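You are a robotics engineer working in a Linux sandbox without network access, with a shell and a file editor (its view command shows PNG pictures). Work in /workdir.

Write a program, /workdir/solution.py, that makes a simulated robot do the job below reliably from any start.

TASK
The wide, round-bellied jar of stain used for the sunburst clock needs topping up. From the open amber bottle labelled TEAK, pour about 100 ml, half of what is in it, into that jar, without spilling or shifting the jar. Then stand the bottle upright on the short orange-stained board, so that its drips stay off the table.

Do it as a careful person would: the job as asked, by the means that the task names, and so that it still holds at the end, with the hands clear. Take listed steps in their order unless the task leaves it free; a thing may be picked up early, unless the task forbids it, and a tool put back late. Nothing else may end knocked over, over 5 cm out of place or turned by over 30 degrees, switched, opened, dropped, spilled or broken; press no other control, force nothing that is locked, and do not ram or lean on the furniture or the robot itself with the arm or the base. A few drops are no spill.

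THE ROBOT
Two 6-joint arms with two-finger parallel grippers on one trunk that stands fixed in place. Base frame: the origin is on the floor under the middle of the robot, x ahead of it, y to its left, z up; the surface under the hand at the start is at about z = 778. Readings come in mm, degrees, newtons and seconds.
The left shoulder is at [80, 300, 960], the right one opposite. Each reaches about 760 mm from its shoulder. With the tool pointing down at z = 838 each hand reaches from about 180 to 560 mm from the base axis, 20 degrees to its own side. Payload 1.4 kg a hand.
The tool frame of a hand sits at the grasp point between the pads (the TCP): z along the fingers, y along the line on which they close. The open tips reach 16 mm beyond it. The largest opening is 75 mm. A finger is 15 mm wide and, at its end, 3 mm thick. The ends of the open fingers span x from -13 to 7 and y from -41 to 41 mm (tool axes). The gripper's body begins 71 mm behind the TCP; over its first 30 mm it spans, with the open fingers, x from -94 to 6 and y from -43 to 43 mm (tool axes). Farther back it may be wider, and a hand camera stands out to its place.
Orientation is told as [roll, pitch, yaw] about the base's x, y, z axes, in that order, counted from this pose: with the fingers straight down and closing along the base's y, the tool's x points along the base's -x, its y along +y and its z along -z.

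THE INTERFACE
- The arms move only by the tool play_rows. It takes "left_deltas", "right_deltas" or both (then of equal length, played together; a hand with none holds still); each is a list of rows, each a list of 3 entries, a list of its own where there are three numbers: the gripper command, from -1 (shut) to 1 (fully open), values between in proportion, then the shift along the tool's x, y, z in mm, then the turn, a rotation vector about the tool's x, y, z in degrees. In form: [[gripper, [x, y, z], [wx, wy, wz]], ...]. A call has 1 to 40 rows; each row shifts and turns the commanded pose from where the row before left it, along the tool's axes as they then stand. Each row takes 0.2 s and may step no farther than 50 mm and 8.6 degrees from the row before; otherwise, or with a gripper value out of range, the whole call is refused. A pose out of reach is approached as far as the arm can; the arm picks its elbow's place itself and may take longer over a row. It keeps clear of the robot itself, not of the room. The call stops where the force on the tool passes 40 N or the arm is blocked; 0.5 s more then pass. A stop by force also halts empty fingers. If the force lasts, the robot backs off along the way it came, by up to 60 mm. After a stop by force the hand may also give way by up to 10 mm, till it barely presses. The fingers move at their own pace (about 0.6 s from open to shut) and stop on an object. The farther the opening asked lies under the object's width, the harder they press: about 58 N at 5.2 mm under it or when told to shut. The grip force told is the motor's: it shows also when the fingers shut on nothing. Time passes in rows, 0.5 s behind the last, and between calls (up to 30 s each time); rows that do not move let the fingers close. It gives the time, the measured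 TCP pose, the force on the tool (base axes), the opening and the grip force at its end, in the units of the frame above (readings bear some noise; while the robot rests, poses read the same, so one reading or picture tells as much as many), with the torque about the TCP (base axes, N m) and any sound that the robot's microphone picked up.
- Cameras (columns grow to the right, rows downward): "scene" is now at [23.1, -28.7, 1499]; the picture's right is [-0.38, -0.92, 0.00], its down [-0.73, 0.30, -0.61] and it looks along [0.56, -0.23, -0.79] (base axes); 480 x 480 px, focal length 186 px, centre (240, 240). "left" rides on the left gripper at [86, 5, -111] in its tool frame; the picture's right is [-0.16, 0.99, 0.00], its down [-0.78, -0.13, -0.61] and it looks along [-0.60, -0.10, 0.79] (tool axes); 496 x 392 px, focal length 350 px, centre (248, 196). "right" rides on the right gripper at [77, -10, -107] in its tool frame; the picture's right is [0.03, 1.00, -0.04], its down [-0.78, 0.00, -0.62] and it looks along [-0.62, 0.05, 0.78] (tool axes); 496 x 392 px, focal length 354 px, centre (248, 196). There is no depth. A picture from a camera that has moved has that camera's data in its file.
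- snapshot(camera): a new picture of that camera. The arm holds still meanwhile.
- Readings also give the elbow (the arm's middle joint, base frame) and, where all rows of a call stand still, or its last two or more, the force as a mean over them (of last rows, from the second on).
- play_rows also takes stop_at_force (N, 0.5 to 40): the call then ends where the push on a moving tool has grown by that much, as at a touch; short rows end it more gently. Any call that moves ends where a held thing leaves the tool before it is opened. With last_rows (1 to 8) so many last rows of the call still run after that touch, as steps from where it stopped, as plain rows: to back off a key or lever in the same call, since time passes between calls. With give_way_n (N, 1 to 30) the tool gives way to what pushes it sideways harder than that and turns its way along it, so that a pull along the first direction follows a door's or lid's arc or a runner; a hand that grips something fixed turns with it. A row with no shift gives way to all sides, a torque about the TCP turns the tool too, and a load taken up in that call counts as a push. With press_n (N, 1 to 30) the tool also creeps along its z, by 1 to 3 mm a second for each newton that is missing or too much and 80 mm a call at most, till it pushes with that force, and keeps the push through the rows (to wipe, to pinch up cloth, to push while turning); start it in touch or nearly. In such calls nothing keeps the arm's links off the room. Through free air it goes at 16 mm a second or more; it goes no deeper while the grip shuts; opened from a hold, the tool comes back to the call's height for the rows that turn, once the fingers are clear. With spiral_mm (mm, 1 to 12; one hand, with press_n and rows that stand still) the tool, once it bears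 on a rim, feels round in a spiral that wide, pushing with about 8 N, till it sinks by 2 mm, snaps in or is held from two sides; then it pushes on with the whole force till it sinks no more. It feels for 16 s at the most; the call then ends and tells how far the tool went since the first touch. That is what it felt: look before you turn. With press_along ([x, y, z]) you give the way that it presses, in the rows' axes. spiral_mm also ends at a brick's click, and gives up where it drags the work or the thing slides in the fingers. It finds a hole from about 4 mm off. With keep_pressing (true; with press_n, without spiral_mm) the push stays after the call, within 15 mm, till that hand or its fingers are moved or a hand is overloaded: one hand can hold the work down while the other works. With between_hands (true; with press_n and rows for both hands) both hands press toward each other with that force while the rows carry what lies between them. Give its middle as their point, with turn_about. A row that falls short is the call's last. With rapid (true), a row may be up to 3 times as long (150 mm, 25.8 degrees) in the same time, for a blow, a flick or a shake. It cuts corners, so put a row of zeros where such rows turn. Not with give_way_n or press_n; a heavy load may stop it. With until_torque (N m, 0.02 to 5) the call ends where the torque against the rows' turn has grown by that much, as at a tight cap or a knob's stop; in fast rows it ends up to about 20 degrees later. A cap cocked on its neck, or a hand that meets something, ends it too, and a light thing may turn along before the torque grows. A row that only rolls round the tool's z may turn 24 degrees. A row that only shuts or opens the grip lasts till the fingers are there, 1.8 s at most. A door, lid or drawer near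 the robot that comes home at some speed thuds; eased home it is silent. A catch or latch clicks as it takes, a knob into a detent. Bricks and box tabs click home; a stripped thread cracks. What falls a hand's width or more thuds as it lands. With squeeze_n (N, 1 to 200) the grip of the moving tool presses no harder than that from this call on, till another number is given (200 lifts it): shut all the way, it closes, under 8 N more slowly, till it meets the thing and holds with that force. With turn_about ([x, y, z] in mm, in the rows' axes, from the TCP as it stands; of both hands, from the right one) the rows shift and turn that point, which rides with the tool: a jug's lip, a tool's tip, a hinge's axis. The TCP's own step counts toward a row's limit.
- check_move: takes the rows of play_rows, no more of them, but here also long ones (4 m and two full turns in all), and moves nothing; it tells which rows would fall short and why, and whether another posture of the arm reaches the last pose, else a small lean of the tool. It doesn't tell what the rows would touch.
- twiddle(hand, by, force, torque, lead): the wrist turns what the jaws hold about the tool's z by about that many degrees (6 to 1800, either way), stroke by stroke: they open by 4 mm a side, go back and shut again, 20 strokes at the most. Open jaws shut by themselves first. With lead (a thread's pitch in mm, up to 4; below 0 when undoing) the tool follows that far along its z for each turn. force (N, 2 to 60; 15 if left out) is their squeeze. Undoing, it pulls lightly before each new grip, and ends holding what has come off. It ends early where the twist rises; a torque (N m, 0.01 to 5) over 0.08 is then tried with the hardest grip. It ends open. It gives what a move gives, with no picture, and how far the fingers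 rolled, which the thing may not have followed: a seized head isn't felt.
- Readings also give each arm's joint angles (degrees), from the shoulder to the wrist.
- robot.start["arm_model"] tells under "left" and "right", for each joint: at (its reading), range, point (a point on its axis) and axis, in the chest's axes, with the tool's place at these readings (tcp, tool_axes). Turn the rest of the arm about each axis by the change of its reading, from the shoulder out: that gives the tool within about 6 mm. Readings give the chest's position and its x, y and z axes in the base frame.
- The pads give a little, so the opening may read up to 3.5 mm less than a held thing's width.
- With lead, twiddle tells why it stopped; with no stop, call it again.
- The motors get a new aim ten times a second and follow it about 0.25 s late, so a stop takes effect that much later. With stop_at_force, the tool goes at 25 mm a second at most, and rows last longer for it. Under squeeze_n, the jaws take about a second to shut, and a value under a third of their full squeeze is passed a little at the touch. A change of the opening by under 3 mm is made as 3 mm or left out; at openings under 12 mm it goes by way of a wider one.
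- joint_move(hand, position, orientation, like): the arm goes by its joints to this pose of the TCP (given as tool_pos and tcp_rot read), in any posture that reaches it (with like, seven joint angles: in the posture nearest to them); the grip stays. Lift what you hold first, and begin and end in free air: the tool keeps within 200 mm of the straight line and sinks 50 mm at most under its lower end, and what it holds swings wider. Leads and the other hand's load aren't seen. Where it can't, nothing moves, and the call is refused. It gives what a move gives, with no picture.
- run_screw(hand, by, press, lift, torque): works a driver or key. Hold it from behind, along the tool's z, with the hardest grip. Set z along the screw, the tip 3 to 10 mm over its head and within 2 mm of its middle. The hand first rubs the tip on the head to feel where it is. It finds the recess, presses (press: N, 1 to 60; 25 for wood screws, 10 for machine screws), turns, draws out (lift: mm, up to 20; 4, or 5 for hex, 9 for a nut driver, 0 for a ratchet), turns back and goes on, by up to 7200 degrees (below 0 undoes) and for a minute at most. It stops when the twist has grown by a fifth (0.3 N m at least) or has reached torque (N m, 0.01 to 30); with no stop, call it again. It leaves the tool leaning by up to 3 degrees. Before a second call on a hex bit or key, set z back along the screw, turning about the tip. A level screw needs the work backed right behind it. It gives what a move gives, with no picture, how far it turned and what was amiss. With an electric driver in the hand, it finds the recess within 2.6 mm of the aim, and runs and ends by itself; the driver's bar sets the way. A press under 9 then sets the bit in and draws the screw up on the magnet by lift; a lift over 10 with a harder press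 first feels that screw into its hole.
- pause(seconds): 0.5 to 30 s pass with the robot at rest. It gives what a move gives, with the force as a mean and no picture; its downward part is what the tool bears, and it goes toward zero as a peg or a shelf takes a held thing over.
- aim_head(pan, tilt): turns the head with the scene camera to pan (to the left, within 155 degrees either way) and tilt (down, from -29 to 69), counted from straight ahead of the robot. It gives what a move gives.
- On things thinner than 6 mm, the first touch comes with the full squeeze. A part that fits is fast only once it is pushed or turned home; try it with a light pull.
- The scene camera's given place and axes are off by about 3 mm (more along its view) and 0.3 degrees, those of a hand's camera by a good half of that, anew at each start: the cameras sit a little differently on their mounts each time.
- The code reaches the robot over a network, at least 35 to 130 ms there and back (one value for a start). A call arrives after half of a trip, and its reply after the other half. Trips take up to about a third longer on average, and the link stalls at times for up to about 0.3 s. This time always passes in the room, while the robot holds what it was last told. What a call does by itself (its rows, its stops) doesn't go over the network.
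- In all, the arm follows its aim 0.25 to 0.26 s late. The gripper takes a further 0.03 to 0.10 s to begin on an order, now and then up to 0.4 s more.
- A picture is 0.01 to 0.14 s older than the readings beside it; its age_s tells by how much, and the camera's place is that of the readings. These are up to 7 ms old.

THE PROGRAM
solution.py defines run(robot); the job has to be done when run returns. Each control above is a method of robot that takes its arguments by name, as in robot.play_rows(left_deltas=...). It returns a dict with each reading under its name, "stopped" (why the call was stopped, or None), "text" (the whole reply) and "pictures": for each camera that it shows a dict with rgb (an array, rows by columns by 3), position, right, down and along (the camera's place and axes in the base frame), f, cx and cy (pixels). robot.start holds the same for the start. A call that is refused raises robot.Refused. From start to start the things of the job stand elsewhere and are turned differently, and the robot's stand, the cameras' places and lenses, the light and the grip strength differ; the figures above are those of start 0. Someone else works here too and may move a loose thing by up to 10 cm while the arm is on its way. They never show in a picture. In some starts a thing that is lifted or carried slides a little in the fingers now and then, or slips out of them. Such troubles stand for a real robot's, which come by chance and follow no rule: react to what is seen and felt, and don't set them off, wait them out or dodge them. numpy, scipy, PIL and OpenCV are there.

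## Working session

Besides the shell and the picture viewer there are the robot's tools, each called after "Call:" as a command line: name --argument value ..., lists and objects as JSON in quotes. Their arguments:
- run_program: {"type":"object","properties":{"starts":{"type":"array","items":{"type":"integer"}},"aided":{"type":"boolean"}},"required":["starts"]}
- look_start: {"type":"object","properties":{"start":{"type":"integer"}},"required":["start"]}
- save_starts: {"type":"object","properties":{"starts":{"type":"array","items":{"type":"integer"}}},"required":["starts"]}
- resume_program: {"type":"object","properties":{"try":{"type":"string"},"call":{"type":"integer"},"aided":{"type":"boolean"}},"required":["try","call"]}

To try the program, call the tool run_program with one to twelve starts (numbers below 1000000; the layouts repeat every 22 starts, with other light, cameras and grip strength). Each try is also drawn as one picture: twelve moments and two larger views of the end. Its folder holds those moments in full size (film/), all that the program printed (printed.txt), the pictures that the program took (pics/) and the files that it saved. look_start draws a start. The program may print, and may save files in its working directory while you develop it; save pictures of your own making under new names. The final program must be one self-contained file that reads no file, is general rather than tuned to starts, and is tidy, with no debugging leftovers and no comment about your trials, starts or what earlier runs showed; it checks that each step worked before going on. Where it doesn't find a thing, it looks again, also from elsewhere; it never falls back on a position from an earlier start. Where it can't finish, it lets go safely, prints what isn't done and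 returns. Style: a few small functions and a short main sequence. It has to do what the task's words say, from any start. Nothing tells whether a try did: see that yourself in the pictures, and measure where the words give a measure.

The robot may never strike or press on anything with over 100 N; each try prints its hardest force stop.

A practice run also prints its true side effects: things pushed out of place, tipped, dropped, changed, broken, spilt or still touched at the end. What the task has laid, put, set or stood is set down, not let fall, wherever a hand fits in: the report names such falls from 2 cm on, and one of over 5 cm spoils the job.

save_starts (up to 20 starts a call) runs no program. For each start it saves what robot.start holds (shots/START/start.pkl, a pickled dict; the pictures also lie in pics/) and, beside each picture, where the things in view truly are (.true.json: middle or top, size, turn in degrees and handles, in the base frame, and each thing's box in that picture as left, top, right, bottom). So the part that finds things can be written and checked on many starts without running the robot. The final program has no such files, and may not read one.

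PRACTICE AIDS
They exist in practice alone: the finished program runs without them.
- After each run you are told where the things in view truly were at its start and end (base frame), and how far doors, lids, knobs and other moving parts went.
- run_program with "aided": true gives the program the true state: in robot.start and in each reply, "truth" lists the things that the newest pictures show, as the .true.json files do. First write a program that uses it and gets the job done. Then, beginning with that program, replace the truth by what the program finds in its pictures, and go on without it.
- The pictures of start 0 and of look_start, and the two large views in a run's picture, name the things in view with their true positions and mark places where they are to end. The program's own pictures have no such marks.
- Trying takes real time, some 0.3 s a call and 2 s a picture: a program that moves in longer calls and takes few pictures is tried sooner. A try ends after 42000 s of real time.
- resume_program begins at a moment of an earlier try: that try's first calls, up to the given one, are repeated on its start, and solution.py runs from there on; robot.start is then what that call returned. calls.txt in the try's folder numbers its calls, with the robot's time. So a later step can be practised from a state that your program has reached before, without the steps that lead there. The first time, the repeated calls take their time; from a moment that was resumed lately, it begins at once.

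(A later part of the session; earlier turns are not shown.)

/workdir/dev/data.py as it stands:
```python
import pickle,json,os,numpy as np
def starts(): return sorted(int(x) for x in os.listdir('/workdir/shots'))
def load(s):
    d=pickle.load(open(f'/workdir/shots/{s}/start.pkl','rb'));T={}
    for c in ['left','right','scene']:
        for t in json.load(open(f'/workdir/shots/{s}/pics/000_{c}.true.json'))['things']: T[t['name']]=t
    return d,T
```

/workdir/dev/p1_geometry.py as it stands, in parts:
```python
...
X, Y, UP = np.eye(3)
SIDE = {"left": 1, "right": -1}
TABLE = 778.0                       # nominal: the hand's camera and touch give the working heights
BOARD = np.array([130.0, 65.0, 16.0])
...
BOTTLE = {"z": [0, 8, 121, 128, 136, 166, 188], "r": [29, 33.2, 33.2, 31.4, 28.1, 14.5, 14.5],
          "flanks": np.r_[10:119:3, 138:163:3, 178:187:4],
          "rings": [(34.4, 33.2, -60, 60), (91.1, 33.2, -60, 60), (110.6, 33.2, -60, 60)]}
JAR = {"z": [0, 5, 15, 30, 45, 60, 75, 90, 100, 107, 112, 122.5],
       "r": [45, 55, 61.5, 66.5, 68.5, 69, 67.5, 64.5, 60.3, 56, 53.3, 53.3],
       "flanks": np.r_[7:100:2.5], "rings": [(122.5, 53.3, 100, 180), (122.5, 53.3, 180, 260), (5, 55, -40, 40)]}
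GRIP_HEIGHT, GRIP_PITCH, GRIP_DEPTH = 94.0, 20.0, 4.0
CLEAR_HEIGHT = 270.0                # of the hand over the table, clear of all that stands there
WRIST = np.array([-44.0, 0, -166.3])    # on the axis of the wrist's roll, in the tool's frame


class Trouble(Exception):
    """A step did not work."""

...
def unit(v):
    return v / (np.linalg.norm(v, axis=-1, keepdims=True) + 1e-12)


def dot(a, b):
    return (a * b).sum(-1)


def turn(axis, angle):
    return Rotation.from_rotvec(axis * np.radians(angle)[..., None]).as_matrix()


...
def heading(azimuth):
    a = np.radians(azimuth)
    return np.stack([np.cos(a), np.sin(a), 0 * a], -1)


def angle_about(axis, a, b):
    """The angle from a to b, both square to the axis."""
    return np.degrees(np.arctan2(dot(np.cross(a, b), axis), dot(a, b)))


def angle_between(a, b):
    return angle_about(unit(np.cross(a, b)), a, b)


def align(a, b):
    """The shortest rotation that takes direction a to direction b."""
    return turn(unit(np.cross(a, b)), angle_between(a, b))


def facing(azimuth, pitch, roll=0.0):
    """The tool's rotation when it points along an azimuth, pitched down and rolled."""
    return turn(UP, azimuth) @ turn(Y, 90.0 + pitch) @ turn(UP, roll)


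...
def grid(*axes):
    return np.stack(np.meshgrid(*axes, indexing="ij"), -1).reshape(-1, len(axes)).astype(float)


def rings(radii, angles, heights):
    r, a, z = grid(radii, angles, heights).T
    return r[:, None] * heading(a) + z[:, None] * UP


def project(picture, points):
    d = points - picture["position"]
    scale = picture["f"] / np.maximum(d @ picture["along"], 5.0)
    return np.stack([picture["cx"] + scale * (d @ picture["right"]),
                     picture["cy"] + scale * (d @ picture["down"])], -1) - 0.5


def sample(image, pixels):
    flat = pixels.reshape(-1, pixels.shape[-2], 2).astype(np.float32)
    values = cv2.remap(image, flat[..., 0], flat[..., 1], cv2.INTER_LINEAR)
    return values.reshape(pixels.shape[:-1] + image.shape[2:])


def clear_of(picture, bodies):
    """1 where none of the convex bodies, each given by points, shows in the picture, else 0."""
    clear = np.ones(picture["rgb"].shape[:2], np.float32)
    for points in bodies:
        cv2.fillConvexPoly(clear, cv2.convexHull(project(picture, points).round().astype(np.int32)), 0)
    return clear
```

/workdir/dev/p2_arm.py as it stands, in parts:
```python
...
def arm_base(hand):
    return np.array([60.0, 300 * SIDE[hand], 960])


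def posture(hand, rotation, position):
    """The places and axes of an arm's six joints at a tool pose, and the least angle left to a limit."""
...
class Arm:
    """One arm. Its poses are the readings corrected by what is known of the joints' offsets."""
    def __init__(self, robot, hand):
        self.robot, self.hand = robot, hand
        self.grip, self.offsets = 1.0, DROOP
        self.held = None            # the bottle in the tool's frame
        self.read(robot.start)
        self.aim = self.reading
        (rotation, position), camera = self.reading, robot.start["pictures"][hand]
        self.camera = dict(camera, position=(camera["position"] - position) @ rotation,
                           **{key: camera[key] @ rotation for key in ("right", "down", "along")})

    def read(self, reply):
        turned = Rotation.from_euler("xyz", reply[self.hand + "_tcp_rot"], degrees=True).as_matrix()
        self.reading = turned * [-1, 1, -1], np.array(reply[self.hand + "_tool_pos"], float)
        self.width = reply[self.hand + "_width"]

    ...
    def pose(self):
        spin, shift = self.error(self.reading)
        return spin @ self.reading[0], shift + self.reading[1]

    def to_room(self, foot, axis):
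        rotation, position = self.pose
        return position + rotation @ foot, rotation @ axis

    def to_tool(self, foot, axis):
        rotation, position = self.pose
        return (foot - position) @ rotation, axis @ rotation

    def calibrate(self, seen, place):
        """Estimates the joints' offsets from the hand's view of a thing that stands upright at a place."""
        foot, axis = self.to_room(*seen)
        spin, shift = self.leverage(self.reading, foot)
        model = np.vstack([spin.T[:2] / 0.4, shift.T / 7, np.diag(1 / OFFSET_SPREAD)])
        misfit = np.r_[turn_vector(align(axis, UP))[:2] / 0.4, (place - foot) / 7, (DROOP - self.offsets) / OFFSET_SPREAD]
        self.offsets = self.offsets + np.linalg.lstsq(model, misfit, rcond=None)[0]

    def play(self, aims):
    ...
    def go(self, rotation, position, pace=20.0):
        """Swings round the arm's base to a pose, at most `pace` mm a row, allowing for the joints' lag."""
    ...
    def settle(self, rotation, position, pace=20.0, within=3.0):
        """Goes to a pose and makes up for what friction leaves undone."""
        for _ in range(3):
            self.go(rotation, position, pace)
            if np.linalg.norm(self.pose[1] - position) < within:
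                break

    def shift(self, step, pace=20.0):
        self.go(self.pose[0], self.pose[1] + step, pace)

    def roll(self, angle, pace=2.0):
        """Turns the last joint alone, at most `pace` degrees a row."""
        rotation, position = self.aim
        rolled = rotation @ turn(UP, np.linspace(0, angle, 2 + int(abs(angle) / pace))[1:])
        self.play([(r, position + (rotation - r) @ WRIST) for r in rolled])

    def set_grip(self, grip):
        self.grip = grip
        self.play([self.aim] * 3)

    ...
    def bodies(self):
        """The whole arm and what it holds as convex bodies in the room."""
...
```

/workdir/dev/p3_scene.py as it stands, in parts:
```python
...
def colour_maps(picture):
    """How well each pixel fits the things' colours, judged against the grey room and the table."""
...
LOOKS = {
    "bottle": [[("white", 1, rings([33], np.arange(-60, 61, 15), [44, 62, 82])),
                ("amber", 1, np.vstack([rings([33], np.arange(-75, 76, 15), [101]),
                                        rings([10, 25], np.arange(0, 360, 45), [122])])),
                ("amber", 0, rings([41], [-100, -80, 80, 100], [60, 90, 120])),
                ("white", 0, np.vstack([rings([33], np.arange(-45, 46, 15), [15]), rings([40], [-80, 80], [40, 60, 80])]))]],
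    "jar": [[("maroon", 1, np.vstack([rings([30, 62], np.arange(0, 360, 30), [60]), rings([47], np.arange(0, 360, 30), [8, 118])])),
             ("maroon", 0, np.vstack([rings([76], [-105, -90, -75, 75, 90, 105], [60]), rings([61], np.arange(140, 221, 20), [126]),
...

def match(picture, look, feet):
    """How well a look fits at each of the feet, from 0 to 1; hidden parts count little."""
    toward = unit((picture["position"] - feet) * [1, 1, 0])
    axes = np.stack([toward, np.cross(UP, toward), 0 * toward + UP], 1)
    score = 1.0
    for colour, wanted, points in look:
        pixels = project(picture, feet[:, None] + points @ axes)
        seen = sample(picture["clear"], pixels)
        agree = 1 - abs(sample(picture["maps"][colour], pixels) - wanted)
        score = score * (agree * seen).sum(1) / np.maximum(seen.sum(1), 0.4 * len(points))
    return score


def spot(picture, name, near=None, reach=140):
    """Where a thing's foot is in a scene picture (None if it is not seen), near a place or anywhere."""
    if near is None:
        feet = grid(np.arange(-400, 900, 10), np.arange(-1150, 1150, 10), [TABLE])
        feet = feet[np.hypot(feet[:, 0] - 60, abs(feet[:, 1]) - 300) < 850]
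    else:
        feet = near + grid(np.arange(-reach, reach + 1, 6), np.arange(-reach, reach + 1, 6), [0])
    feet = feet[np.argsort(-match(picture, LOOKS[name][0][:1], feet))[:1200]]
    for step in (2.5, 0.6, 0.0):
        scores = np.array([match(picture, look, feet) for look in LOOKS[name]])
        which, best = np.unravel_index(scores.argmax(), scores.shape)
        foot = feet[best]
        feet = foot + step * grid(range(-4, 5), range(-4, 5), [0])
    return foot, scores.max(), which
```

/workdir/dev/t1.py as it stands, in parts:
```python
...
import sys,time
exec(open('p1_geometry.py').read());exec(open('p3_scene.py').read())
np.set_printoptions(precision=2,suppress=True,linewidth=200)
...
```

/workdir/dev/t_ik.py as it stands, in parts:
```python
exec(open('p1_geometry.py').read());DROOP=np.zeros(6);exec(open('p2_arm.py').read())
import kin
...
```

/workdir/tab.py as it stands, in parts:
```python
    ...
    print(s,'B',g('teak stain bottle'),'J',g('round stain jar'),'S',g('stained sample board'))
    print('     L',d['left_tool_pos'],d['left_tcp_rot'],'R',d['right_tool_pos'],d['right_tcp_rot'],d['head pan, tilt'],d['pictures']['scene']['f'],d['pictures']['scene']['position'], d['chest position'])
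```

```bash
cd /workdir/dev && python3 - <<'E'
s=open('p1_geometry.py').read()
s=s.replace('''in the tool's frame

''','''in the tool's frame
DROOP = np.array([0, 1.0, 0, 2.0, 0, 0])     # the usual offset of each joint from its reading
OFFSET_SPREAD = np.array([0.8, 0.8, 0.8, 1.5, 1.5, 2.5])

''',1)
open('p1_geometry.py','w').write(s)
s=open('p3_scene.py').read()
a=s.index('    "bottle": [[');b=s.index('    "jar": [[')
s=s[:a]+'''    "bottle": [[("amber", 1, np.vstack([rings([33], np.r_[-75:76:15], [102]), rings([10, 25], np.r_[0:360:45], [122]),
                                        rings([5], [-90, 90], [165, 180])])),
                ("white", 1, np.vstack([rings([33], np.r_[-60:61:15], [43, 55]), rings([33], [-60, 0, 60], [70, 83])])),
                ("amber", 0, rings([41], [-100, -80, 80, 100], [40, 70, 100])),
                ("white", 0, np.vstack([rings([34], np.r_[-45:46:15], [15]), rings([41], [-80, 80], [40, 60, 80])]))]],
'''+s[b:]
s=s[:s.index('def spot')]+'''def spot(picture, name, jar=None):
    """Where a thing's foot is in a scene picture, or None if it is not seen."""
    feet = grid(np.r_[-400:900:10], np.r_[-1150:1150:10], [TABLE])
    feet = feet[np.hypot(feet[:, 0] - 60, abs(feet[:, 1]) - 300) < 850]
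    if jar is not None:
        feet = feet[np.linalg.norm(feet - jar, axis=1) > 125]
    feet = feet[np.argsort(-match(picture, LOOKS[name][0][:1], feet))[:1200]]
    for step in (2.5, 0.6, 0.0):
        scores = np.max([match(picture, look, feet) for look in LOOKS[name]], 0)
        feet = feet[scores.argmax()] + step * grid(range(-4, 5), range(-4, 5), [0])
    return feet[0] if scores.max() > LEAST_MATCH[name] else None
'''
s=s.replace('''

def match(''','''LEAST_MATCH = {"bottle": 0.27, "jar": 0.7, "board": 0.55}


def match(''')
open('p3_scene.py','w').write(s)
E
cat > p4_hand.py <<'E'


# ---------------------------------------------------------------- the hand's camera

def outline(picture, shape, foot, axis):
    """Pixels on the edges that a round thing shows, and the edges' normals there."""
    eye = picture["position"] - foot
    near = unit(eye - (eye @ axis) * axis)
    z = np.tile(shape["flanks"], 2)
    r, below, above = (np.interp(z + step, shape["z"], shape["r"]) for step in (0, -2, 2))
    slope = (above - below) / 4
    grazing = np.arccos(np.clip((r - slope * (z - eye @ axis)) / (eye @ near), -1, 1))
    marks = np.vstack([grid([height], [radius], np.radians(np.linspace(*ends, 16))) for height, radius, *ends in shape["rings"]])
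    angle = np.r_[grazing * np.repeat([1, -1], len(z) // 2), marks[:, 2]][:, None]
    radial = np.cos(angle) * near + np.sin(angle) * np.cross(axis, near)
    points = foot + np.r_[z, marks[:, 0]][:, None] * axis + np.r_[r, marks[:, 1]][:, None] * radial
    tangents = np.vstack([axis + slope[:, None] * radial[:len(z)], np.cross(axis, radial[len(z):])])
    pixels = project(picture, points)
    return pixels, unit(project(picture, points + 0.01 * tangents) - pixels)[:, ::-1] * [1, -1]


def search(picture, shape, foot, axis, reach):
    """The foot, within reach of the given one, at which the outline runs along the most edges."""
    image = cv2.GaussianBlur(np.sqrt(picture["rgb"].astype(np.float32)), (0, 0), 2.0)
    gx, gy = cv2.Sobel(image, -1, 1, 0), cv2.Sobel(image, -1, 0, 1)
    xx, xy, yy = dot(gx, gx), dot(gx, gy), dot(gy, gy)
    edges = np.dstack([xx - yy, 2 * xy]) * (picture["clear"] / (xx + yy + 1))[..., None]
    sight = foot + 80 * axis - picture["position"]
    per_pixel = sight @ picture["along"] / picture["f"]
    steps = np.arange(-reach / per_pixel, reach / per_pixel, 2.0)
    shifts, found = grid(steps, steps), []
    for scale in 1 + np.linspace(-reach, reach, 11) / np.linalg.norm(sight):
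        pixels, normals = outline(picture, shape, foot + (scale - 1) * sight, axis)
        nx, ny = normals.T
        votes = np.tensordot(sample(edges, shifts[:, None] + pixels), np.c_[nx * nx - ny * ny, 2 * nx * ny])
        sideways = shifts[votes.argmax()] @ [picture["right"], picture["down"]] * per_pixel * scale
        found.append((votes.max(), foot + (scale - 1) * sight + sideways))
    return max(found, key=lambda item: item[0])[1]


def refine(picture, shape, foot, axis, leeway):
    """Fits the outline to the edges near it; gives foot, axis and the share of it that lies on an edge."""
    image = np.sqrt(picture["rgb"].astype(np.float32))

    def placed(change):
        leaning = turn(change[3:], 1.0) @ axis
        return foot + change[:3] + 80 * (axis - leaning), leaning

    change = np.zeros(6)
    for span in (7, 5, 4, 3, 2, 2):
        pixels, normals = outline(picture, shape, *placed(change))
        across = np.arange(-span, span + 0.01, 0.1)
        ahead, behind = (sample(image, pixels[:, None] + normals[:, None] * (across[:, None] + s)) for s in (0.7, -0.7))
        contrast = gaussian_filter1d(np.linalg.norm(ahead - behind, axis=-1), 3, axis=1)
        edge = pixels + normals * across[contrast.argmax(1), None]
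        shown = sample(picture["clear"], np.array([pixels + s * normals for s in (span + 2, -span - 2)])).min(0) > 0.9
        used = shown & (contrast.max(1) > 0.4)

        def misfit(change):
            gaps = dot(outline(picture, shape, *placed(change))[0] - edge, normals)
            return np.r_[gaps[used], change[:3] / 50, change[3:] / leeway]

        fit = least_squares(misfit, change, loss="cauchy", f_scale=span / 4, max_nfev=6)
        change = fit.x
    return (*placed(change), np.sum(abs(fit.fun[:-6]) < 0.7) / max(shown.sum(), 40))


def locate(picture, shape, foot, axis, reach, leeway=20.0):
    """A round thing's foot and axis in a hand's picture, looked for within reach of the given ones."""
    foot, axis, share = refine(picture, shape, search(picture, shape, foot, axis, reach), axis, leeway)
    if share < 0.55:
        raise Trouble("the hand's camera does not show the thing where it should be")
    return foot, axis
E
cat > p6_steps.py <<'E'


# ---------------------------------------------------------------- choosing the hand and its directions

def side_pose(foot, azimuth, back, above, pitch=GRIP_PITCH):
    """The tool's pose behind and above its grip on a bottle that stands at a foot."""
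    return facing(azimuth, pitch), foot + (GRIP_HEIGHT + above) * UP + (GRIP_DEPTH - back) * heading(azimuth)


def viewing_pose(jar, azimuth, sense):
    """The pose from which the hand's camera sees the jar past the tilted bottle."""
    rotation = facing(azimuth, 25.0, sense * READY_ROLL)
    return rotation, jar + 70 * UP - rotation @ [-56, 0, 187] + 152 * sense * rotation[..., 1]


def pouring_pose(jar, held, azimuth, sense, roll):
    """The pose from which a roll of the wrist alone lays the bottle level with its lip over the jar."""
    level, rotation = facing(azimuth, 4.0, sense * 90.0), facing(azimuth, 4.0, sense * roll)
    stream = level @ (held[0] + (BOTTLE["z"][-1] + 13) * held[1]) * [1, 1, 0]
    return rotation, jar + (JAR["z"][-1] + 72) * UP - stream + (level - rotation) @ WRIST


def ease(hand, poses, jar=None):
    """How comfortably an arm takes all of the poses: far from joint limits, its own stand and the jar."""
    room = []
    for rotation, position in poses:
        joints, axes, margin = posture(hand, rotation, position)
        camera = position + rotation @ [85, 0, -110]
        room += [margin, np.linalg.norm(camera - np.clip(camera, [-78, -410, 0], [153, 410, 893]), axis=-1) - 30]
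        if jar is not None:
            room += [np.linalg.norm((point - jar)[..., :2], axis=-1) - 150 for point in (camera, joints[..., 3, :])]
    return np.minimum(np.min(room, 0), 20) - 5 * abs(dot(axes[..., 1, :], axes[..., 5, :]))


def plan_side(hand, foot, jar, stations):
    """The ease and the azimuth of the best side from which to hold the bottle at a foot."""
    azimuths = np.arange(-180.0, 180, 4)
    return max(zip(ease(hand, [side_pose(foot, azimuths, *station) for station in stations], jar), azimuths))


def plan_pour(hand, jar):
    """The ease, the azimuth and the sense of roll of the best way to pour."""
    azimuths, plans = np.arange(-180.0, 180, 4), []
    axis = turn(Y, -GRIP_PITCH) @ -X
    for sense in (1, -1):
        poses = [viewing_pose(jar, azimuths, sense)]
        poses += [pouring_pose(jar + 40 * UP, (-GRIP_HEIGHT * axis, axis), azimuths, sense, 97.0)]
        plans.append((*max(zip(ease(hand, poses), azimuths)), sense))
    return max(plans)


# ---------------------------------------------------------------- the steps

class Job:
    """The robot, and what it has found out and done so far."""

    def __init__(self, robot):
        self.robot, self.arms = robot, [Arm(robot, hand) for hand in SIDE]
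        self.arm = None             # the arm at work
        self.jar = None             # the jar's foot as the scene camera has it
        self.bias = np.zeros(3)     # from the scene camera's places to the working arm's
        self.origin = None          # the foot and azimuth at which the bottle was taken

    def glance(self, name):
        picture = self.robot.snapshot(camera="scene")["pictures"]["scene"]
        clear = clear_of(picture, [body for arm in self.arms for body in arm.bodies()])
        return spot(dict(picture, maps=colour_maps(picture), clear=clear), name, None if name == "jar" else self.jar)

    def find(self, name):
        """Finds a thing with the scene camera, if need be with the arms and the head turned elsewhere."""
        pan, tilt = self.robot.start["head pan, tilt"]
        foot = self.glance(name)
        for outward, aside in ((100, 0), (-10, 0), (45, 30), (100, -30)):
            if foot is None:
                for arm in self.arms:
                    park(arm, outward)
                self.robot.aim_head(pan=float(np.clip(pan + aside, -150, 150)), tilt=tilt)
                foot = self.glance(name)
        if foot is None:
            raise Trouble(f"the {name} is nowhere to be seen")
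        return foot


def upright(arm, azimuth):
    """The tool's rotation that holds the bottle upright."""
    rotation = facing(azimuth, GRIP_PITCH)
    return align(rotation @ arm.held[1], UP) @ rotation


def aloft(position):
    return np.r_[position[:2], TABLE + CLEAR_HEIGHT]


def park(arm, outward):
    azimuth = float(SIDE[arm.hand] * outward)
    rotation, reach = (upright(arm, azimuth), 480) if arm.held else (facing(azimuth, 70.0), 300)
    arm.go(rotation, aloft(arm_base(arm.hand) + reach * heading(azimuth)), 16 if arm.held else 30)


def check_hold(arm):
    """Measures how the bottle sits in the fingers; gives the picture that shows it."""
    if arm.width < 52:
        raise Trouble("the bottle has slipped from the fingers")
    picture = arm.picture()
    arm.held = locate(picture, BOTTLE, *arm.held, 25)
    return picture


def take_bottle(job):
    job.jar = job.find("jar")
    board, bottle = job.find("board"), job.find("bottle")

    def merit(arm):
        eases = [plan_side(arm.hand, bottle, job.jar, APPROACH)[0], plan_pour(arm.hand, job.jar)[0],
                 plan_side(arm.hand, board, job.jar, APPROACH[1:])[0]]
        return min(eases) + 0.1 * sum(eases)

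    idle, arm = sorted(job.arms, key=merit)
    job.arm = arm
    park(idle, 45)
    foot, azimuth = bottle, plan_side(arm.hand, bottle, job.jar, APPROACH)[1]
    for station, pace, reach in zip(APPROACH, (30, 24, 14, 8, 6), (45, 25, 15, 10, 10)):
        arm.settle(*side_pose(foot, azimuth, *station), pace, pace / 3)
        seen = locate(arm.picture(), BOTTLE, *arm.to_tool(foot, UP), reach)
        arm.calibrate(seen, bottle)
        foot = arm.to_room(*seen)[0]
    job.bias, job.origin = foot - bottle, (foot, azimuth)
    arm.set_grip(-1.0)
    arm.held = seen
    check_hold(arm)
    arm.shift(40 * UP, 5)
    check_hold(arm)
    arm.go(upright(arm, azimuth), aloft(arm.pose[1]), 12)


def set_down(arm, foot, azimuth):
    """Lowers the bottle until it stands, which shows as the arm no longer following, and lets go."""
    for above in (80, 45, 22):
        rotation = upright(arm, azimuth)
        arm.go(rotation, foot + above * UP - rotation @ arm.held[0], above / 5)
        check_hold(arm)
    lags = [arm.reading[1][2] - arm.aim[1][2]]
    while lags[-1] - min(lags) < 5 and len(lags) < 20:
        arm.play([(arm.aim[0], arm.aim[1] - 3.5 * UP)])
        lags.append(arm.reading[1][2] - arm.aim[1][2])
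    arm.held = None
    withdraw(arm)


def withdraw(arm):
    """Opens the hand, draws it back along its fingers and raises it."""
    arm.set_grip(1.0)
    rotation, position = arm.aim
    arm.play([(rotation, position - back * rotation[:, 2]) for back in (3, 8, 15, 24, 36, 50, 65, 80)])
    arm.go(arm.pose[0], aloft(arm.pose[1]), 30)


def top_up_jar(job):
    take_bottle(job)
    arm = job.arm
    job.jar = job.find("jar")
    _, azimuth, sense = plan_pour(arm.hand, job.jar)
    rotation, position = viewing_pose(job.jar + job.bias, azimuth, sense)
    arm.go(upright(arm, azimuth), aloft(position), 16)
    arm.go(rotation, position, 16)
    picture = check_hold(arm)
    picture["clear"] *= clear_of(picture, [surface(BOTTLE, *arm.held)])
    foot, axis = arm.to_room(*locate(picture, JAR, *arm.to_tool(job.jar + job.bias, UP), 40, 1.0))
    jar = foot + 80 * (axis - UP)
    rotation, position = pouring_pose(jar, arm.held, azimuth, sense, READY_ROLL)
    arm.go(rotation, position + 25 * UP, 12)
    arm.settle(rotation, position, 6)
    pour(job, sense)
    arm.go(*viewing_pose(jar + 15 * UP, azimuth, sense), 16)
    arm.go(upright(arm, azimuth), aloft(arm.pose[1]), 20)


def stand_on_board(job):
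    arm = job.arm
    board = job.find("board")
    azimuth = plan_side(arm.hand, board, job.jar, APPROACH[1:])[1]
    arm.go(upright(arm, azimuth), aloft(board + job.bias), 16)
    job.glance("board")
    set_down(arm, board + job.bias + BOARD[2] * UP, azimuth)
    park(arm, 45)
    job.glance("bottle")


def run(robot):
    job = Job(robot)
    for arm in job.arms:
        position = arm.pose[1]
        arm.go(facing(angle_about(UP, X, position - arm_base(arm.hand)), 70.0), aloft(position), 30)
    top_up_jar(job)
    stand_on_board(job)
E
cat > p5_pour.py <<'E'


def pour(job, sense):
    arm = job.arm
    def tilt(): return angle_between(arm.to_room(*arm.held)[1], UP)
    check_hold(arm)
    for _ in range(25):
        if tilt() > 90.5: break
        arm.roll(sense * (3.0 if tilt() < 79 else 1.3))
        arm.picture()
    for _ in range(5):
        arm.read(job.robot.pause(seconds=1.0)); arm.picture()
    job.robot.snapshot(camera='scene')
    for _ in range(2):
        arm.roll(-sense * 4.0); arm.read(job.robot.pause(seconds=1.0)); arm.picture()
    arm.roll(-sense * 16.0)
E
python3 - <<'E'
s=open('p1_geometry.py').read()
s=s.replace('''WRIST = ''','''APPROACH = [(110, 176, 70.0), (95, 40), (55, 0), (28, 0), (0, 0)]     # behind and above the grip; pitch
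READY_ROLL = 68.0                   # the wrist's roll at which the stain is still far from the lip
WRIST = ''',1)
s=s.replace('''def project(''','''def surface(shape, foot, axis):
    points = np.vstack([rings([r + 1], np.r_[0:360:20], [z]) for r, z in zip(shape["r"], shape["z"])])
    return foot + points @ align(UP, axis).T


def project(''',1)
open('p1_geometry.py','w').write(s)
E
cat > wrap.py <<'E'

# ======== development wrapper
import pickle,time,traceback
np.set_printoptions(precision=1,suppress=True,linewidth=200)
def note(*a):
    with open('notes.txt','a') as f: print(*a,file=f)
class Log:
    def __init__(s,robot): s._r=robot; s.start=robot.start; s.Refused=robot.Refused; s.items=[('start',{},dict(robot.start))]; s.seen={}; s.n=0; s.t=0; s.watch(robot.start)
    def watch(s,r):
        s.t=r.get('t',s.t);T=r.get('truth') or []
        for x in (T.get('things',[]) if isinstance(T,dict) else T):
            n=x['name'];c=np.array(x.get('centre',[0,0,0]))
            if n in s.seen and np.linalg.norm(c-s.seen[n].get('centre',c))>2.5 and not (n=='teak stain bottle' and any(a.held for a in JOB.arms)): note('  MOVED',n,s.seen[n]['centre'],'->',c,'call',s.n)
            s.seen[n]=x
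    def __getattr__(s,n):
        f=getattr(s._r,n)
        def g(**k):
            s.n+=1;assert s.n<700; r=f(**k); s.items.append((n,k,dict(r))); s.watch(r); return r
        return g
def patch(owner,name,after):
    f=getattr(owner,name) if owner else globals()[name]
    def g(*a,**k):
        t=time.process_time();r=f(*a,**k);after(r,time.process_time()-t,*a,**k);return r
    if owner: setattr(owner,name,g)
    else: globals()[name]=g
def tb(n='teak stain bottle'):
    x=LOG.seen.get(n);return f"true {x['centre']} {x.get('tilt')}" if x else ''
def rec(n,**k): LOG.items.append((n,k,{}))
def _job(r,dt,s,robot):
    global JOB;JOB=s
patch(Job,'__init__',_job)
patch(Arm,'play',lambda r,dt,s,aims:note(f'#{LOG.n} t{LOG.t:.0f}',s.hand[0],len(aims),'at',s.pose[1],'lag',s.reading[1]-s.aim[1],'w',s.width,'m%.0f'%min(posture(s.hand,*a)[2] for a in aims),tb() if s.held else ''))
patch(Arm,'picture',lambda r,dt,s:rec('picture',pic={k:v for k,v in r.items() if k!='clear'},pose=s.pose,reading=s.reading,held=s.held,hand=s.hand,width=s.width,t=LOG.t,n=LOG.n,truth=dict(LOG.seen)))
patch(Arm,'calibrate',lambda r,dt,s,seen,place:note('  offsets',s.offsets,'foot',s.to_room(*seen)[0],tb()))
def _ref(r,dt,pic,shape,foot,axis,*a):
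    note('  fit','jar' if shape is JAR else 'bottle','mid',r[0]+94*r[1],'axis',np.degrees(np.arcsin(r[1][1:])),'share %.2f'%r[2],'dt %.2f'%dt,*(('room',JOB.arm.to_room(r[0]+61*r[1],r[1])[0],tb('round stain jar')) if shape is JAR else ()))
    rec('fit',jar=shape is JAR,init=(foot,axis),out=r)
patch(None,'refine',_ref)
patch(None,'spot',lambda r,dt,pic,name,*a,**k:note(f'#{LOG.n}  spot',name,r,'' if r is None else 'score %.2f'%max(match(pic,l,r[None])[0] for l in LOOKS[name]),tb({'bottle':'teak stain bottle','jar':'round stain jar','board':'stained sample board'}[name])))
patch(None,'plan_side',lambda r,dt,h,*a:note('  side',h,np.array(r)))
patch(None,'plan_pour',lambda r,dt,h,*a:note('  pour',h,np.array(r)))
_run=run
def run(robot):
    global LOG
    LOG=Log(robot)
    try: _run(LOG)
    except Exception: note(traceback.format_exc());print(traceback.format_exc()[-300:])
    finally: pickle.dump(LOG.items,open('log.pkl','wb'))
E
cat > build.sh <<'E'
#!/bin/bash
cd /workdir/dev; cat p1_geometry.py p2_arm.py p3_scene.py p4_hand.py p5_pour.py p6_steps.py > sol.py
cat sol.py "$@" > ../solution.py; python3 -m py_compile ../solution.py; rm -rf ../__pycache__
E
chmod +x build.sh; ./build.sh wrap.py
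cat > t_plan.py <<'E'
from sol import *
from data import *
np.set_printoptions(precision=0,suppress=True,linewidth=200)
class Fake:
    def __init__(s,d): s.start=d
    def snapshot(s,camera): return s.start
for s in starts():
    d,T=load(s);job=Job(Fake(d));o=[]
    tr={n:np.r_[T[k]['centre'][:2],TABLE] for n,k in {'jar':'round stain jar','bottle':'teak stain bottle','board':'stained sample board'}.items()}
    for n in tr:
        f=job.glance(n)
        if n=='jar': job.jar=f
        if f is None or np.linalg.norm(f-tr[n])>18: print('   ',s,n,f,tr[n])
    if s<22: print(s,*[(h[0],np.array([*plan_side(h,tr['bottle'],tr['jar'],APPROACH),*plan_pour(h,tr['jar']),*plan_side(h,tr['board'],tr['jar'],APPROACH[1:])])) for h in SIDE])
E
python3 t_plan.py
```

```text
0 ('l', array([ 14., -68.,  20., -32.,  -1.,  17., -72.])) ('r', array([ 3., 76., 20., 32.,  1., 18., 64.]))
1 ('l', array([ 11., -72.,  20., -36.,  -1.,  15., -72.])) ('r', array([-7., 68., 20., 28.,  1., 20., 56.]))
2 ('l', array([  1., -48.,  20., -32.,  -1.,  18., -60.])) ('r', array([12.,  8., 20., 20., -1., 18., 60.]))
3 ('l', array([  9.,  88.,  20.,  92.,   1.,  12., 144.])) ('r', array([-16.,  80., -16.,  92.,   1., -19.,  68.]))
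4 ('l', array([ 14., -76.,  20., -20.,   1.,  17., -64.])) ('r', array([-0., 76., 20., 24., -1., 17., 68.]))
    5 board None [220. 649. 778.]
5 ('l', array([14., 24., 20., 52.,  1., 16., 32.])) ('r', array([-16.,  60., -16.,  64.,  -1., -16.,  80.]))
6 ('l', array([-16., -92., -16., -84.,   1., -16., -80.])) ('r', array([  12., -112.,   20.,  -88.,   -1.,   17.,  -32.]))
7 ('l', array([-16., -48.,  20., -16.,   1.,  17., -60.])) ('r', array([12., 44., 15.,  4., -1., 20., 48.]))
8 ('l', array([  1., -44.,  20., -16.,   1.,  17., -64.])) ('r', array([16., 28., 20., 36.,  1., 20., 48.]))
9 ('l', array([-16., -52.,  20., -16.,   1.,  16., -80.])) ('r', array([13., 28., 20., 36.,  1., 18., 68.]))
10 ('l', array([ 14., -56.,  20., -16.,   1.,  14., -76.])) ('r', array([12., 60., 20., 24., -1., 20., 60.]))
    11 jar [719. -28. 778.] [701. -31. 778.]
11 ('l', array([ 12., -56.,  18., -48.,  -1.,  19., -52.])) ('r', array([ 5., 64., 20., 28.,  1., 19., 52.]))
12 ('l', array([-16., -44.,  18.,  -8.,   1.,  17., -60.])) ('r', array([15., 20., 20., 28.,  1., 20., 48.]))
13 ('l', array([-16., -48.,  20., -16.,   1.,  16., -72.])) ('r', array([15., 16.,  5., 48.,  1., 20., 52.]))
14 ('l', array([-16., -60.,  20., -32.,  -1.,  15., -80.])) ('r', array([ 3., 48., 20., 20., -1., 18., 72.]))
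15 ('l', array([ 14., -48., -16., -24.,   1.,  17., -68.])) ('r', array([11., 60., 20., 16., -1., 20., 48.]))
16 ('l', array([-16., -48.,  20., -28.,  -1.,  16., -64.])) ('r', array([11.,  4., 14., 48.,  1., 20., 56.]))
17 ('l', array([-16., -48.,  20., -24.,  -1.,  16., -72.])) ('r', array([15., 16., -2.,  8., -1., 20., 56.]))
18 ('l', array([-16., -52.,  20., -24.,   1.,  20., -48.])) ('r', array([12., 36., 20., 24., -1., 17., 68.]))
19 ('l', array([-16., -52.,  16.,  -8.,   1.,  20., -44.])) ('r', array([10., -8., 20., 16., -1., 18., 48.]))
20 ('l', array([  8., -48.,  20., -28.,  -1.,  16., -68.])) ('r', array([11., 52., 20., 36.,  1., 20., 52.]))
21 ('l', array([-16., -48.,  11., -44.,  -1.,  17., -60.])) ('r', array([13., 36.,  4.,  4., -1., 20., 44.]))
    27 board None [220. 649. 778.]
    37 bottle [608. -74. 778.] [385. -61. 778.]
    47 jar [ 98. 929. 778.] [ 95. 910. 778.]
    49 board None [220. 649. 778.]
    50 jar [ 141. -911.  778.] [ 139. -892.  778.]
```

```bash
cd /workdir/dev && python3 - <<'E'
s=open('p6_steps.py').read()
s=s.replace('''def pouring_pose(jar, held, azimuth, sense, roll):''','''def pouring_pose(hand, jar, held, azimuth, sense, roll):''')
s=s.replace('''    return rotation, jar + (JAR["z"][-1] + 72) * UP - stream + (level - rotation) @ WRIST''','''    away = (jar - arm_base(hand)) * [1, 1, 0]
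    nearer = np.clip(np.linalg.norm(away) - 722, 0, 22) * unit(away)      # at the end of the arm's reach
    return rotation, jar - nearer + (JAR["z"][-1] + 72) * UP - stream + (level - rotation) @ WRIST''')
s=s.replace('pouring_pose(jar + 40','pouring_pose(hand, jar + 40').replace('pouring_pose(jar, arm.held','pouring_pose(arm.hand, jar, arm.held')
open('p6_steps.py','w').write(s)
s=open('p3_scene.py').read()
s=s.replace('> 125]','> 145]').replace('rings([41], [-100, -80, 80, 100], [40, 70, 100])','rings([41], [-100, -80, 80, 100], [60, 90, 120])')
open('p3_scene.py','w').write(s)
E
./build.sh wrap.py; python3 t_plan.py | grep -E '^( |13|15|17|21)'
```

```text
    5 board None [220. 649. 778.]
    11 jar [719. -28. 778.] [701. -31. 778.]
13 ('l', array([-16., -48.,  20., -16.,   1.,  16., -72.])) ('r', array([15., 16., 17., 48.,  1., 20., 52.]))
15 ('l', array([ 14., -48.,  10.,  -8.,   1.,  17., -68.])) ('r', array([11., 60., 20., 16., -1., 20., 48.]))
17 ('l', array([-16., -48.,  20., -24.,  -1.,  16., -72.])) ('r', array([15., 16., 17., 52.,  1., 20., 56.]))
21 ('l', array([-16., -48.,  17., -44.,  -1.,  17., -60.])) ('r', array([13., 36., 17.,  4., -1., 20., 44.]))
    27 board None [220. 649. 778.]
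    47 jar [ 98. 929. 778.] [ 95. 910. 778.]
    49 board None [220. 649. 778.]
    50 jar [ 141. -911.  778.] [ 139. -892.  778.]
```

Call:
run_program --starts '[0,2,7]' --aided true

```text
start 0: the program ran to its end; ended at 13 s after 8 calls; force stops 0; side effects: none; picture: runs/012_start0/film.png
truly, at the start (base frame, mm): teak stain bottle middle [289.0, -99.0, 872.0], turned 15.0 degrees; round stain jar middle [645.0, 4.0, 840.0], turned -89.0 degrees; stained sample board middle [368.0, 43.0, 786.0], turned 44.0 degrees; lid middle [335.0, -222.0, 786.0], turned -132.0 degrees; pencilled offcut middle [560.0, -351.0, 787.0], turned -8.0 degrees; red jar lid middle [583.0, -208.0, 785.0], turned -43.0 degrees; wide wax brush middle [592.0, -447.0, 783.0], turned -5.0 degrees; blue stain brush middle [607.0, -520.0, 783.0], turned 3.0 degrees; red stain brush middle [701.0, 244.0, 806.0], turned 0.0 degrees; pine trial board middle [727.0, -215.0, 786.0], turned -116.0 degrees; stirring stick middle [633.0, -572.0, 780.0], turned 1.0 degrees; sanding block middle [751.0, -436.0, 793.0], turned -106.0 degrees; stained batten middle [776.0, 370.0, 783.0], turned -89.0 degrees; sunburst wall clock middle [810.0, 408.0, 795.0], turned -89.0 degrees
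truly, at the end (base frame, mm): teak stain bottle middle [289.0, -99.0, 872.0], turned 15.0 degrees; stained sample board middle [368.0, 43.0, 786.0], turned 44.0 degrees; lid middle [335.0, -222.0, 786.0], turned -132.0 degrees; pencilled offcut middle [560.0, -351.0, 787.0], turned -8.0 degrees; blue stain brush middle [607.0, -520.0, 783.0], turned 3.0 degrees; wide wax brush middle [592.0, -447.0, 783.0], turned -5.0 degrees
dth,t=LOG.t,n=LOG.n,truth=dict(LOG.seen)))
                                      ~~~^^^^^^^^^^^^^^^^^^^^^^^^^^^^^^^^^^^^^^^^^^^^^^^^^^^^^^^^^^^^^^^^^^^^^^^^^^^^^^^^^^^^^^^^^^^^^^^^^^^^^^^^^^^^^^^^^^^^^^^^^^^^^^^^^^^^^^^^^^^^^^^^^^^^^^^^^^^^^^^^^
TypeError: rec() got multiple values for argument 'n'

start 2: the program ran to its end; ended at 13 s after 8 calls; force stops 0; side effects: none; picture: runs/012_start2/film.png
truly, at the start (base frame, mm): teak stain bottle middle [435.0, -110.0, 873.0], turned 85.0 degrees; round stain jar middle [653.0, -11.0, 841.0], turned -97.0 degrees; stained sample board middle [398.0, 2.0, 787.0], turned 6.0 degrees; lid middle [340.0, -229.0, 787.0], turned -61.0 degrees; pencilled offcut middle [541.0, -356.0, 788.0], turned -8.0 degrees; red jar lid middle [568.0, -202.0, 786.0], turned -137.0 degrees; wide wax brush middle [530.0, -447.0, 784.0], turned 0.0 degrees; blue stain brush middle [548.0, -526.0, 784.0], turned -5.0 degrees; pine trial board middle [708.0, -257.0, 787.0], turned -92.0 degrees; stirring stick middle [567.0, -581.0, 781.0], turned -7.0 degrees; red stain brush middle [739.0, 219.0, 807.0], turned -7.0 degrees; sanding block middle [733.0, -442.0, 794.0], turned -95.0 degrees; mixing cup middle [813.0, -287.0, 815.0], turned -152.0 degrees; stained batten middle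 [829.0, 335.0, 784.0], turned -97.0 degrees
truly, at the end (base frame, mm): teak stain bottle middle [435.0, -110.0, 873.0], turned 85.0 degrees; round stain jar middle [653.0, -11.0, 841.0], turned -97.0 degrees; stained sample board middle [398.0, 2.0, 787.0], turned 6.0 degrees; lid middle [340.0, -229.0, 787.0], turned -61.0 degrees; red jar lid middle [568.0, -202.0, 786.0], turned -137.0 degrees; pencilled offcut middle [541.0, -356.0, 788.0], turned -8.0 degrees
dth,t=LOG.t,n=LOG.n,truth=dict(LOG.seen)))
                                      ~~~^^^^^^^^^^^^^^^^^^^^^^^^^^^^^^^^^^^^^^^^^^^^^^^^^^^^^^^^^^^^^^^^^^^^^^^^^^^^^^^^^^^^^^^^^^^^^^^^^^^^^^^^^^^^^^^^^^^^^^^^^^^^^^^^^^^^^^^^^^^^^^^^^^^^^^^^^^^^^^^^^
TypeError: rec() got multiple values for argument 'n'

start 7: the program ran to its end; ended at 13 s after 8 calls; force stops 0; side effects: none; picture: runs/012_start7/film.png
truly, at the start (base frame, mm): teak stain bottle middle [436.0, -139.0, 870.0], turned 104.0 degrees; round stain jar middle [714.0, 14.0, 837.0], turned -92.0 degrees; stained sample board middle [417.0, 88.0, 784.0], turned -83.0 degrees; lid middle [458.0, -290.0, 784.0], turned -61.0 degrees; pencilled offcut middle [624.0, -328.0, 785.0], turned -19.0 degrees; wide wax brush middle [640.0, -419.0, 781.0], turned -18.0 degrees; blue stain brush middle [650.0, -508.0, 781.0], turned 0.0 degrees; red jar lid middle [707.0, -195.0, 783.0], turned -66.0 degrees; stirring stick middle [673.0, -562.0, 778.0], turned -2.0 degrees; red stain brush middle [782.0, 250.0, 803.0], turned -3.0 degrees; sanding block middle [796.0, -407.0, 791.0], turned -67.0 degrees; pine trial board middle [820.0, -233.0, 784.0], turned -99.0 degrees
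truly, at the end (base frame, mm): teak stain bottle middle [436.0, -139.0, 870.0], turned 104.0 degrees; round stain jar middle [714.0, 14.0, 837.0], turned -92.0 degrees; stained sample board middle [417.0, 88.0, 784.0], turned -83.0 degrees; lid middle [458.0, -290.0, 784.0], turned -61.0 degrees; pencilled offcut middle [624.0, -328.0, 785.0], turned -19.0 degrees
dth,t=LOG.t,n=LOG.n,truth=dict(LOG.seen)))
                                      ~~~^^^^^^^^^^^^^^^^^^^^^^^^^^^^^^^^^^^^^^^^^^^^^^^^^^^^^^^^^^^^^^^^^^^^^^^^^^^^^^^^^^^^^^^^^^^^^^^^^^^^^^^^^^^^^^^^^^^^^^^^^^^^^^^^^^^^^^^^^^^^^^^^^^^^^^^^^^^^^^^^^
TypeError: rec() got multiple values for argument 'n'
```

```bash
cd /workdir/dev && sed -i 's/def rec(n,\*\*k): LOG.items.append((n,k,{}))/def rec(kind,**k): LOG.items.append((kind,k,{}))/; s/print(traceback.format_exc()\[-300:\])/print(traceback.format_exc().splitlines()[-1])/' wrap.py && ./build.sh wrap.py; cat ../runs/012_start0/notes.txt | head -20
```

```text
#1 t2 l 9 at [ 386.7  299.1 1043.4] lag [ 1.1 -0.8 -4.7] w 75.0 m19 
#2 t5 r 10 at [ 387.1 -304.4 1043.2] lag [ 0.1 -1.1 -4.9] w 75.0 m19 
#3  spot jar [644.4   9.4 778. ] score 0.88 true [645.0, 4.0, 840.0] 0
#4  spot board [367.5  47.5 778. ] score 0.88 true [368.0, 43.0, 786.0] 0
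#5  spot bottle [291.3 -96.8 778. ] score 0.49 true [289.0, -99.0, 872.0] 0
  side left [ 14.3 -68. ]
  pour left [ 19.9 -32.   -1. ]
  side left [ 16.5 -72. ]
  side right [ 3.1 76. ]
  pour right [19.9 32.   1. ]
  side right [18.4 60. ]
#6 t9 r 13 at [ 273.2 -512.3 1052. ] lag [ 1.1 -1.2 -0.9] w 75.0 m18 
  side left [ 14.3 -68. ]
#7 t13 l 18 at [ 250.3    5.  1052.6] lag [-0.3  2.8 -0.1] w 75.0 m17 
Traceback (most recent call last):
  File "solution.py", line 663, in run
    try: _run(LOG)
         ~~~~^^^^^
  File "solution.py", line 616, in run
    top_up_jar(job)
```

Call:
run_program --starts '[0,7]' --aided true

```text
start 0: the program ran to its end; ended at 51 s after 27 calls; force stops 0; side effects: teak bottle tipped; teak bottle is still touched; picture: runs/013_start0/film.png
truly, at the start (base frame, mm): teak stain bottle middle [289.0, -99.0, 872.0], turned 15.0 degrees; round stain jar middle [645.0, 4.0, 840.0], turned -89.0 degrees; stained sample board middle [368.0, 43.0, 786.0], turned 44.0 degrees; lid middle [335.0, -222.0, 786.0], turned -132.0 degrees; pencilled offcut middle [560.0, -351.0, 787.0], turned -8.0 degrees; red jar lid middle [583.0, -208.0, 785.0], turned -43.0 degrees; wide wax brush middle [592.0, -447.0, 783.0], turned -5.0 degrees; blue stain brush middle [607.0, -520.0, 783.0], turned 3.0 degrees; red stain brush middle [701.0, 244.0, 806.0], turned 0.0 degrees; pine trial board middle [727.0, -215.0, 786.0], turned -116.0 degrees; stirring stick middle [633.0, -572.0, 780.0], turned 1.0 degrees; sanding block middle [751.0, -436.0, 793.0], turned -106.0 degrees; stained batten middle [776.0, 370.0, 783.0], turned -89.0 degrees; sunburst wall clock middle [810.0, 408.0, 795.0], turned -89.0 degrees
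truly, at the end (base frame, mm): teak stain bottle middle [544.0, 142.0, 1041.0], turned 13.0 degrees; round stain jar middle [645.0, 4.0, 840.0], turned -89.0 degrees; stained sample board middle [368.0, 43.0, 786.0], turned 44.0 degrees; red stain brush middle [701.0, 244.0, 806.0], turned 0.0 degrees; upper newspaper sheet middle [821.0, 170.0, 779.0], its own corners [[473.0, 425.0, 779.0], [505.0, -124.0, 778.0], [1169.0, -85.0, 778.0], [1137.0, 464.0, 779.0]], 100% lying open; lid middle [335.0, -222.0, 786.0], turned -132.0 degrees; sunburst wall clock middle [810.0, 408.0, 795.0], turned -89.0 degrees; pencilled offcut middle [560.0, -351.0, 787.0], turned -8.0 degrees; blue stain brush middle [607.0, -520.0, 783.0], turned 3.0 degrees; wide wax brush middle [592.0, -447.0, 783.0], turned -5.0 degrees; red jar lid middle [583.0, -208.0, 785.0], turned -43.0 degrees
<run_path>.Trouble: the hand's camera does not show the thing where it should be

start 7: the program ran to its end; ended at 108 s after 86 calls; force stops 0; side effects: teak bottle is still touched; picture: runs/013_start7/film.png
truly, at the start (base frame, mm): teak stain bottle middle [436.0, -139.0, 870.0], turned 104.0 degrees; round stain jar middle [714.0, 14.0, 837.0], turned -92.0 degrees; stained sample board middle [417.0, 88.0, 784.0], turned -83.0 degrees; lid middle [458.0, -290.0, 784.0], turned -61.0 degrees; pencilled offcut middle [624.0, -328.0, 785.0], turned -19.0 degrees; wide wax brush middle [640.0, -419.0, 781.0], turned -18.0 degrees; blue stain brush middle [650.0, -508.0, 781.0], turned 0.0 degrees; red jar lid middle [707.0, -195.0, 783.0], turned -66.0 degrees; stirring stick middle [673.0, -562.0, 778.0], turned -2.0 degrees; red stain brush middle [782.0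, 250.0, 803.0], turned -3.0 degrees; sanding block middle [796.0, -407.0, 791.0], turned -67.0 degrees; pine trial board middle [820.0, -233.0, 784.0], turned -99.0 degrees
truly, at the end (base frame, mm): teak stain bottle middle [414.0, 82.0, 971.0], turned 150.0 degrees; round stain jar middle [714.0, 14.0, 837.0], turned -92.0 degrees; stained sample board middle [417.0, 88.0, 784.0], turned -83.0 degrees; red stain brush middle [782.0, 250.0, 803.0], turned -3.0 degrees; red jar lid middle [707.0, -195.0, 783.0], turned -66.0 degrees
truly, parts that move: red setting wheel turns from 0 (shut) to 360 (open) degrees: -0 at the start, -0 to -0 on the way, -0 at the end
<run_path>.Trouble: the hand's camera does not show the thing where it should be
```

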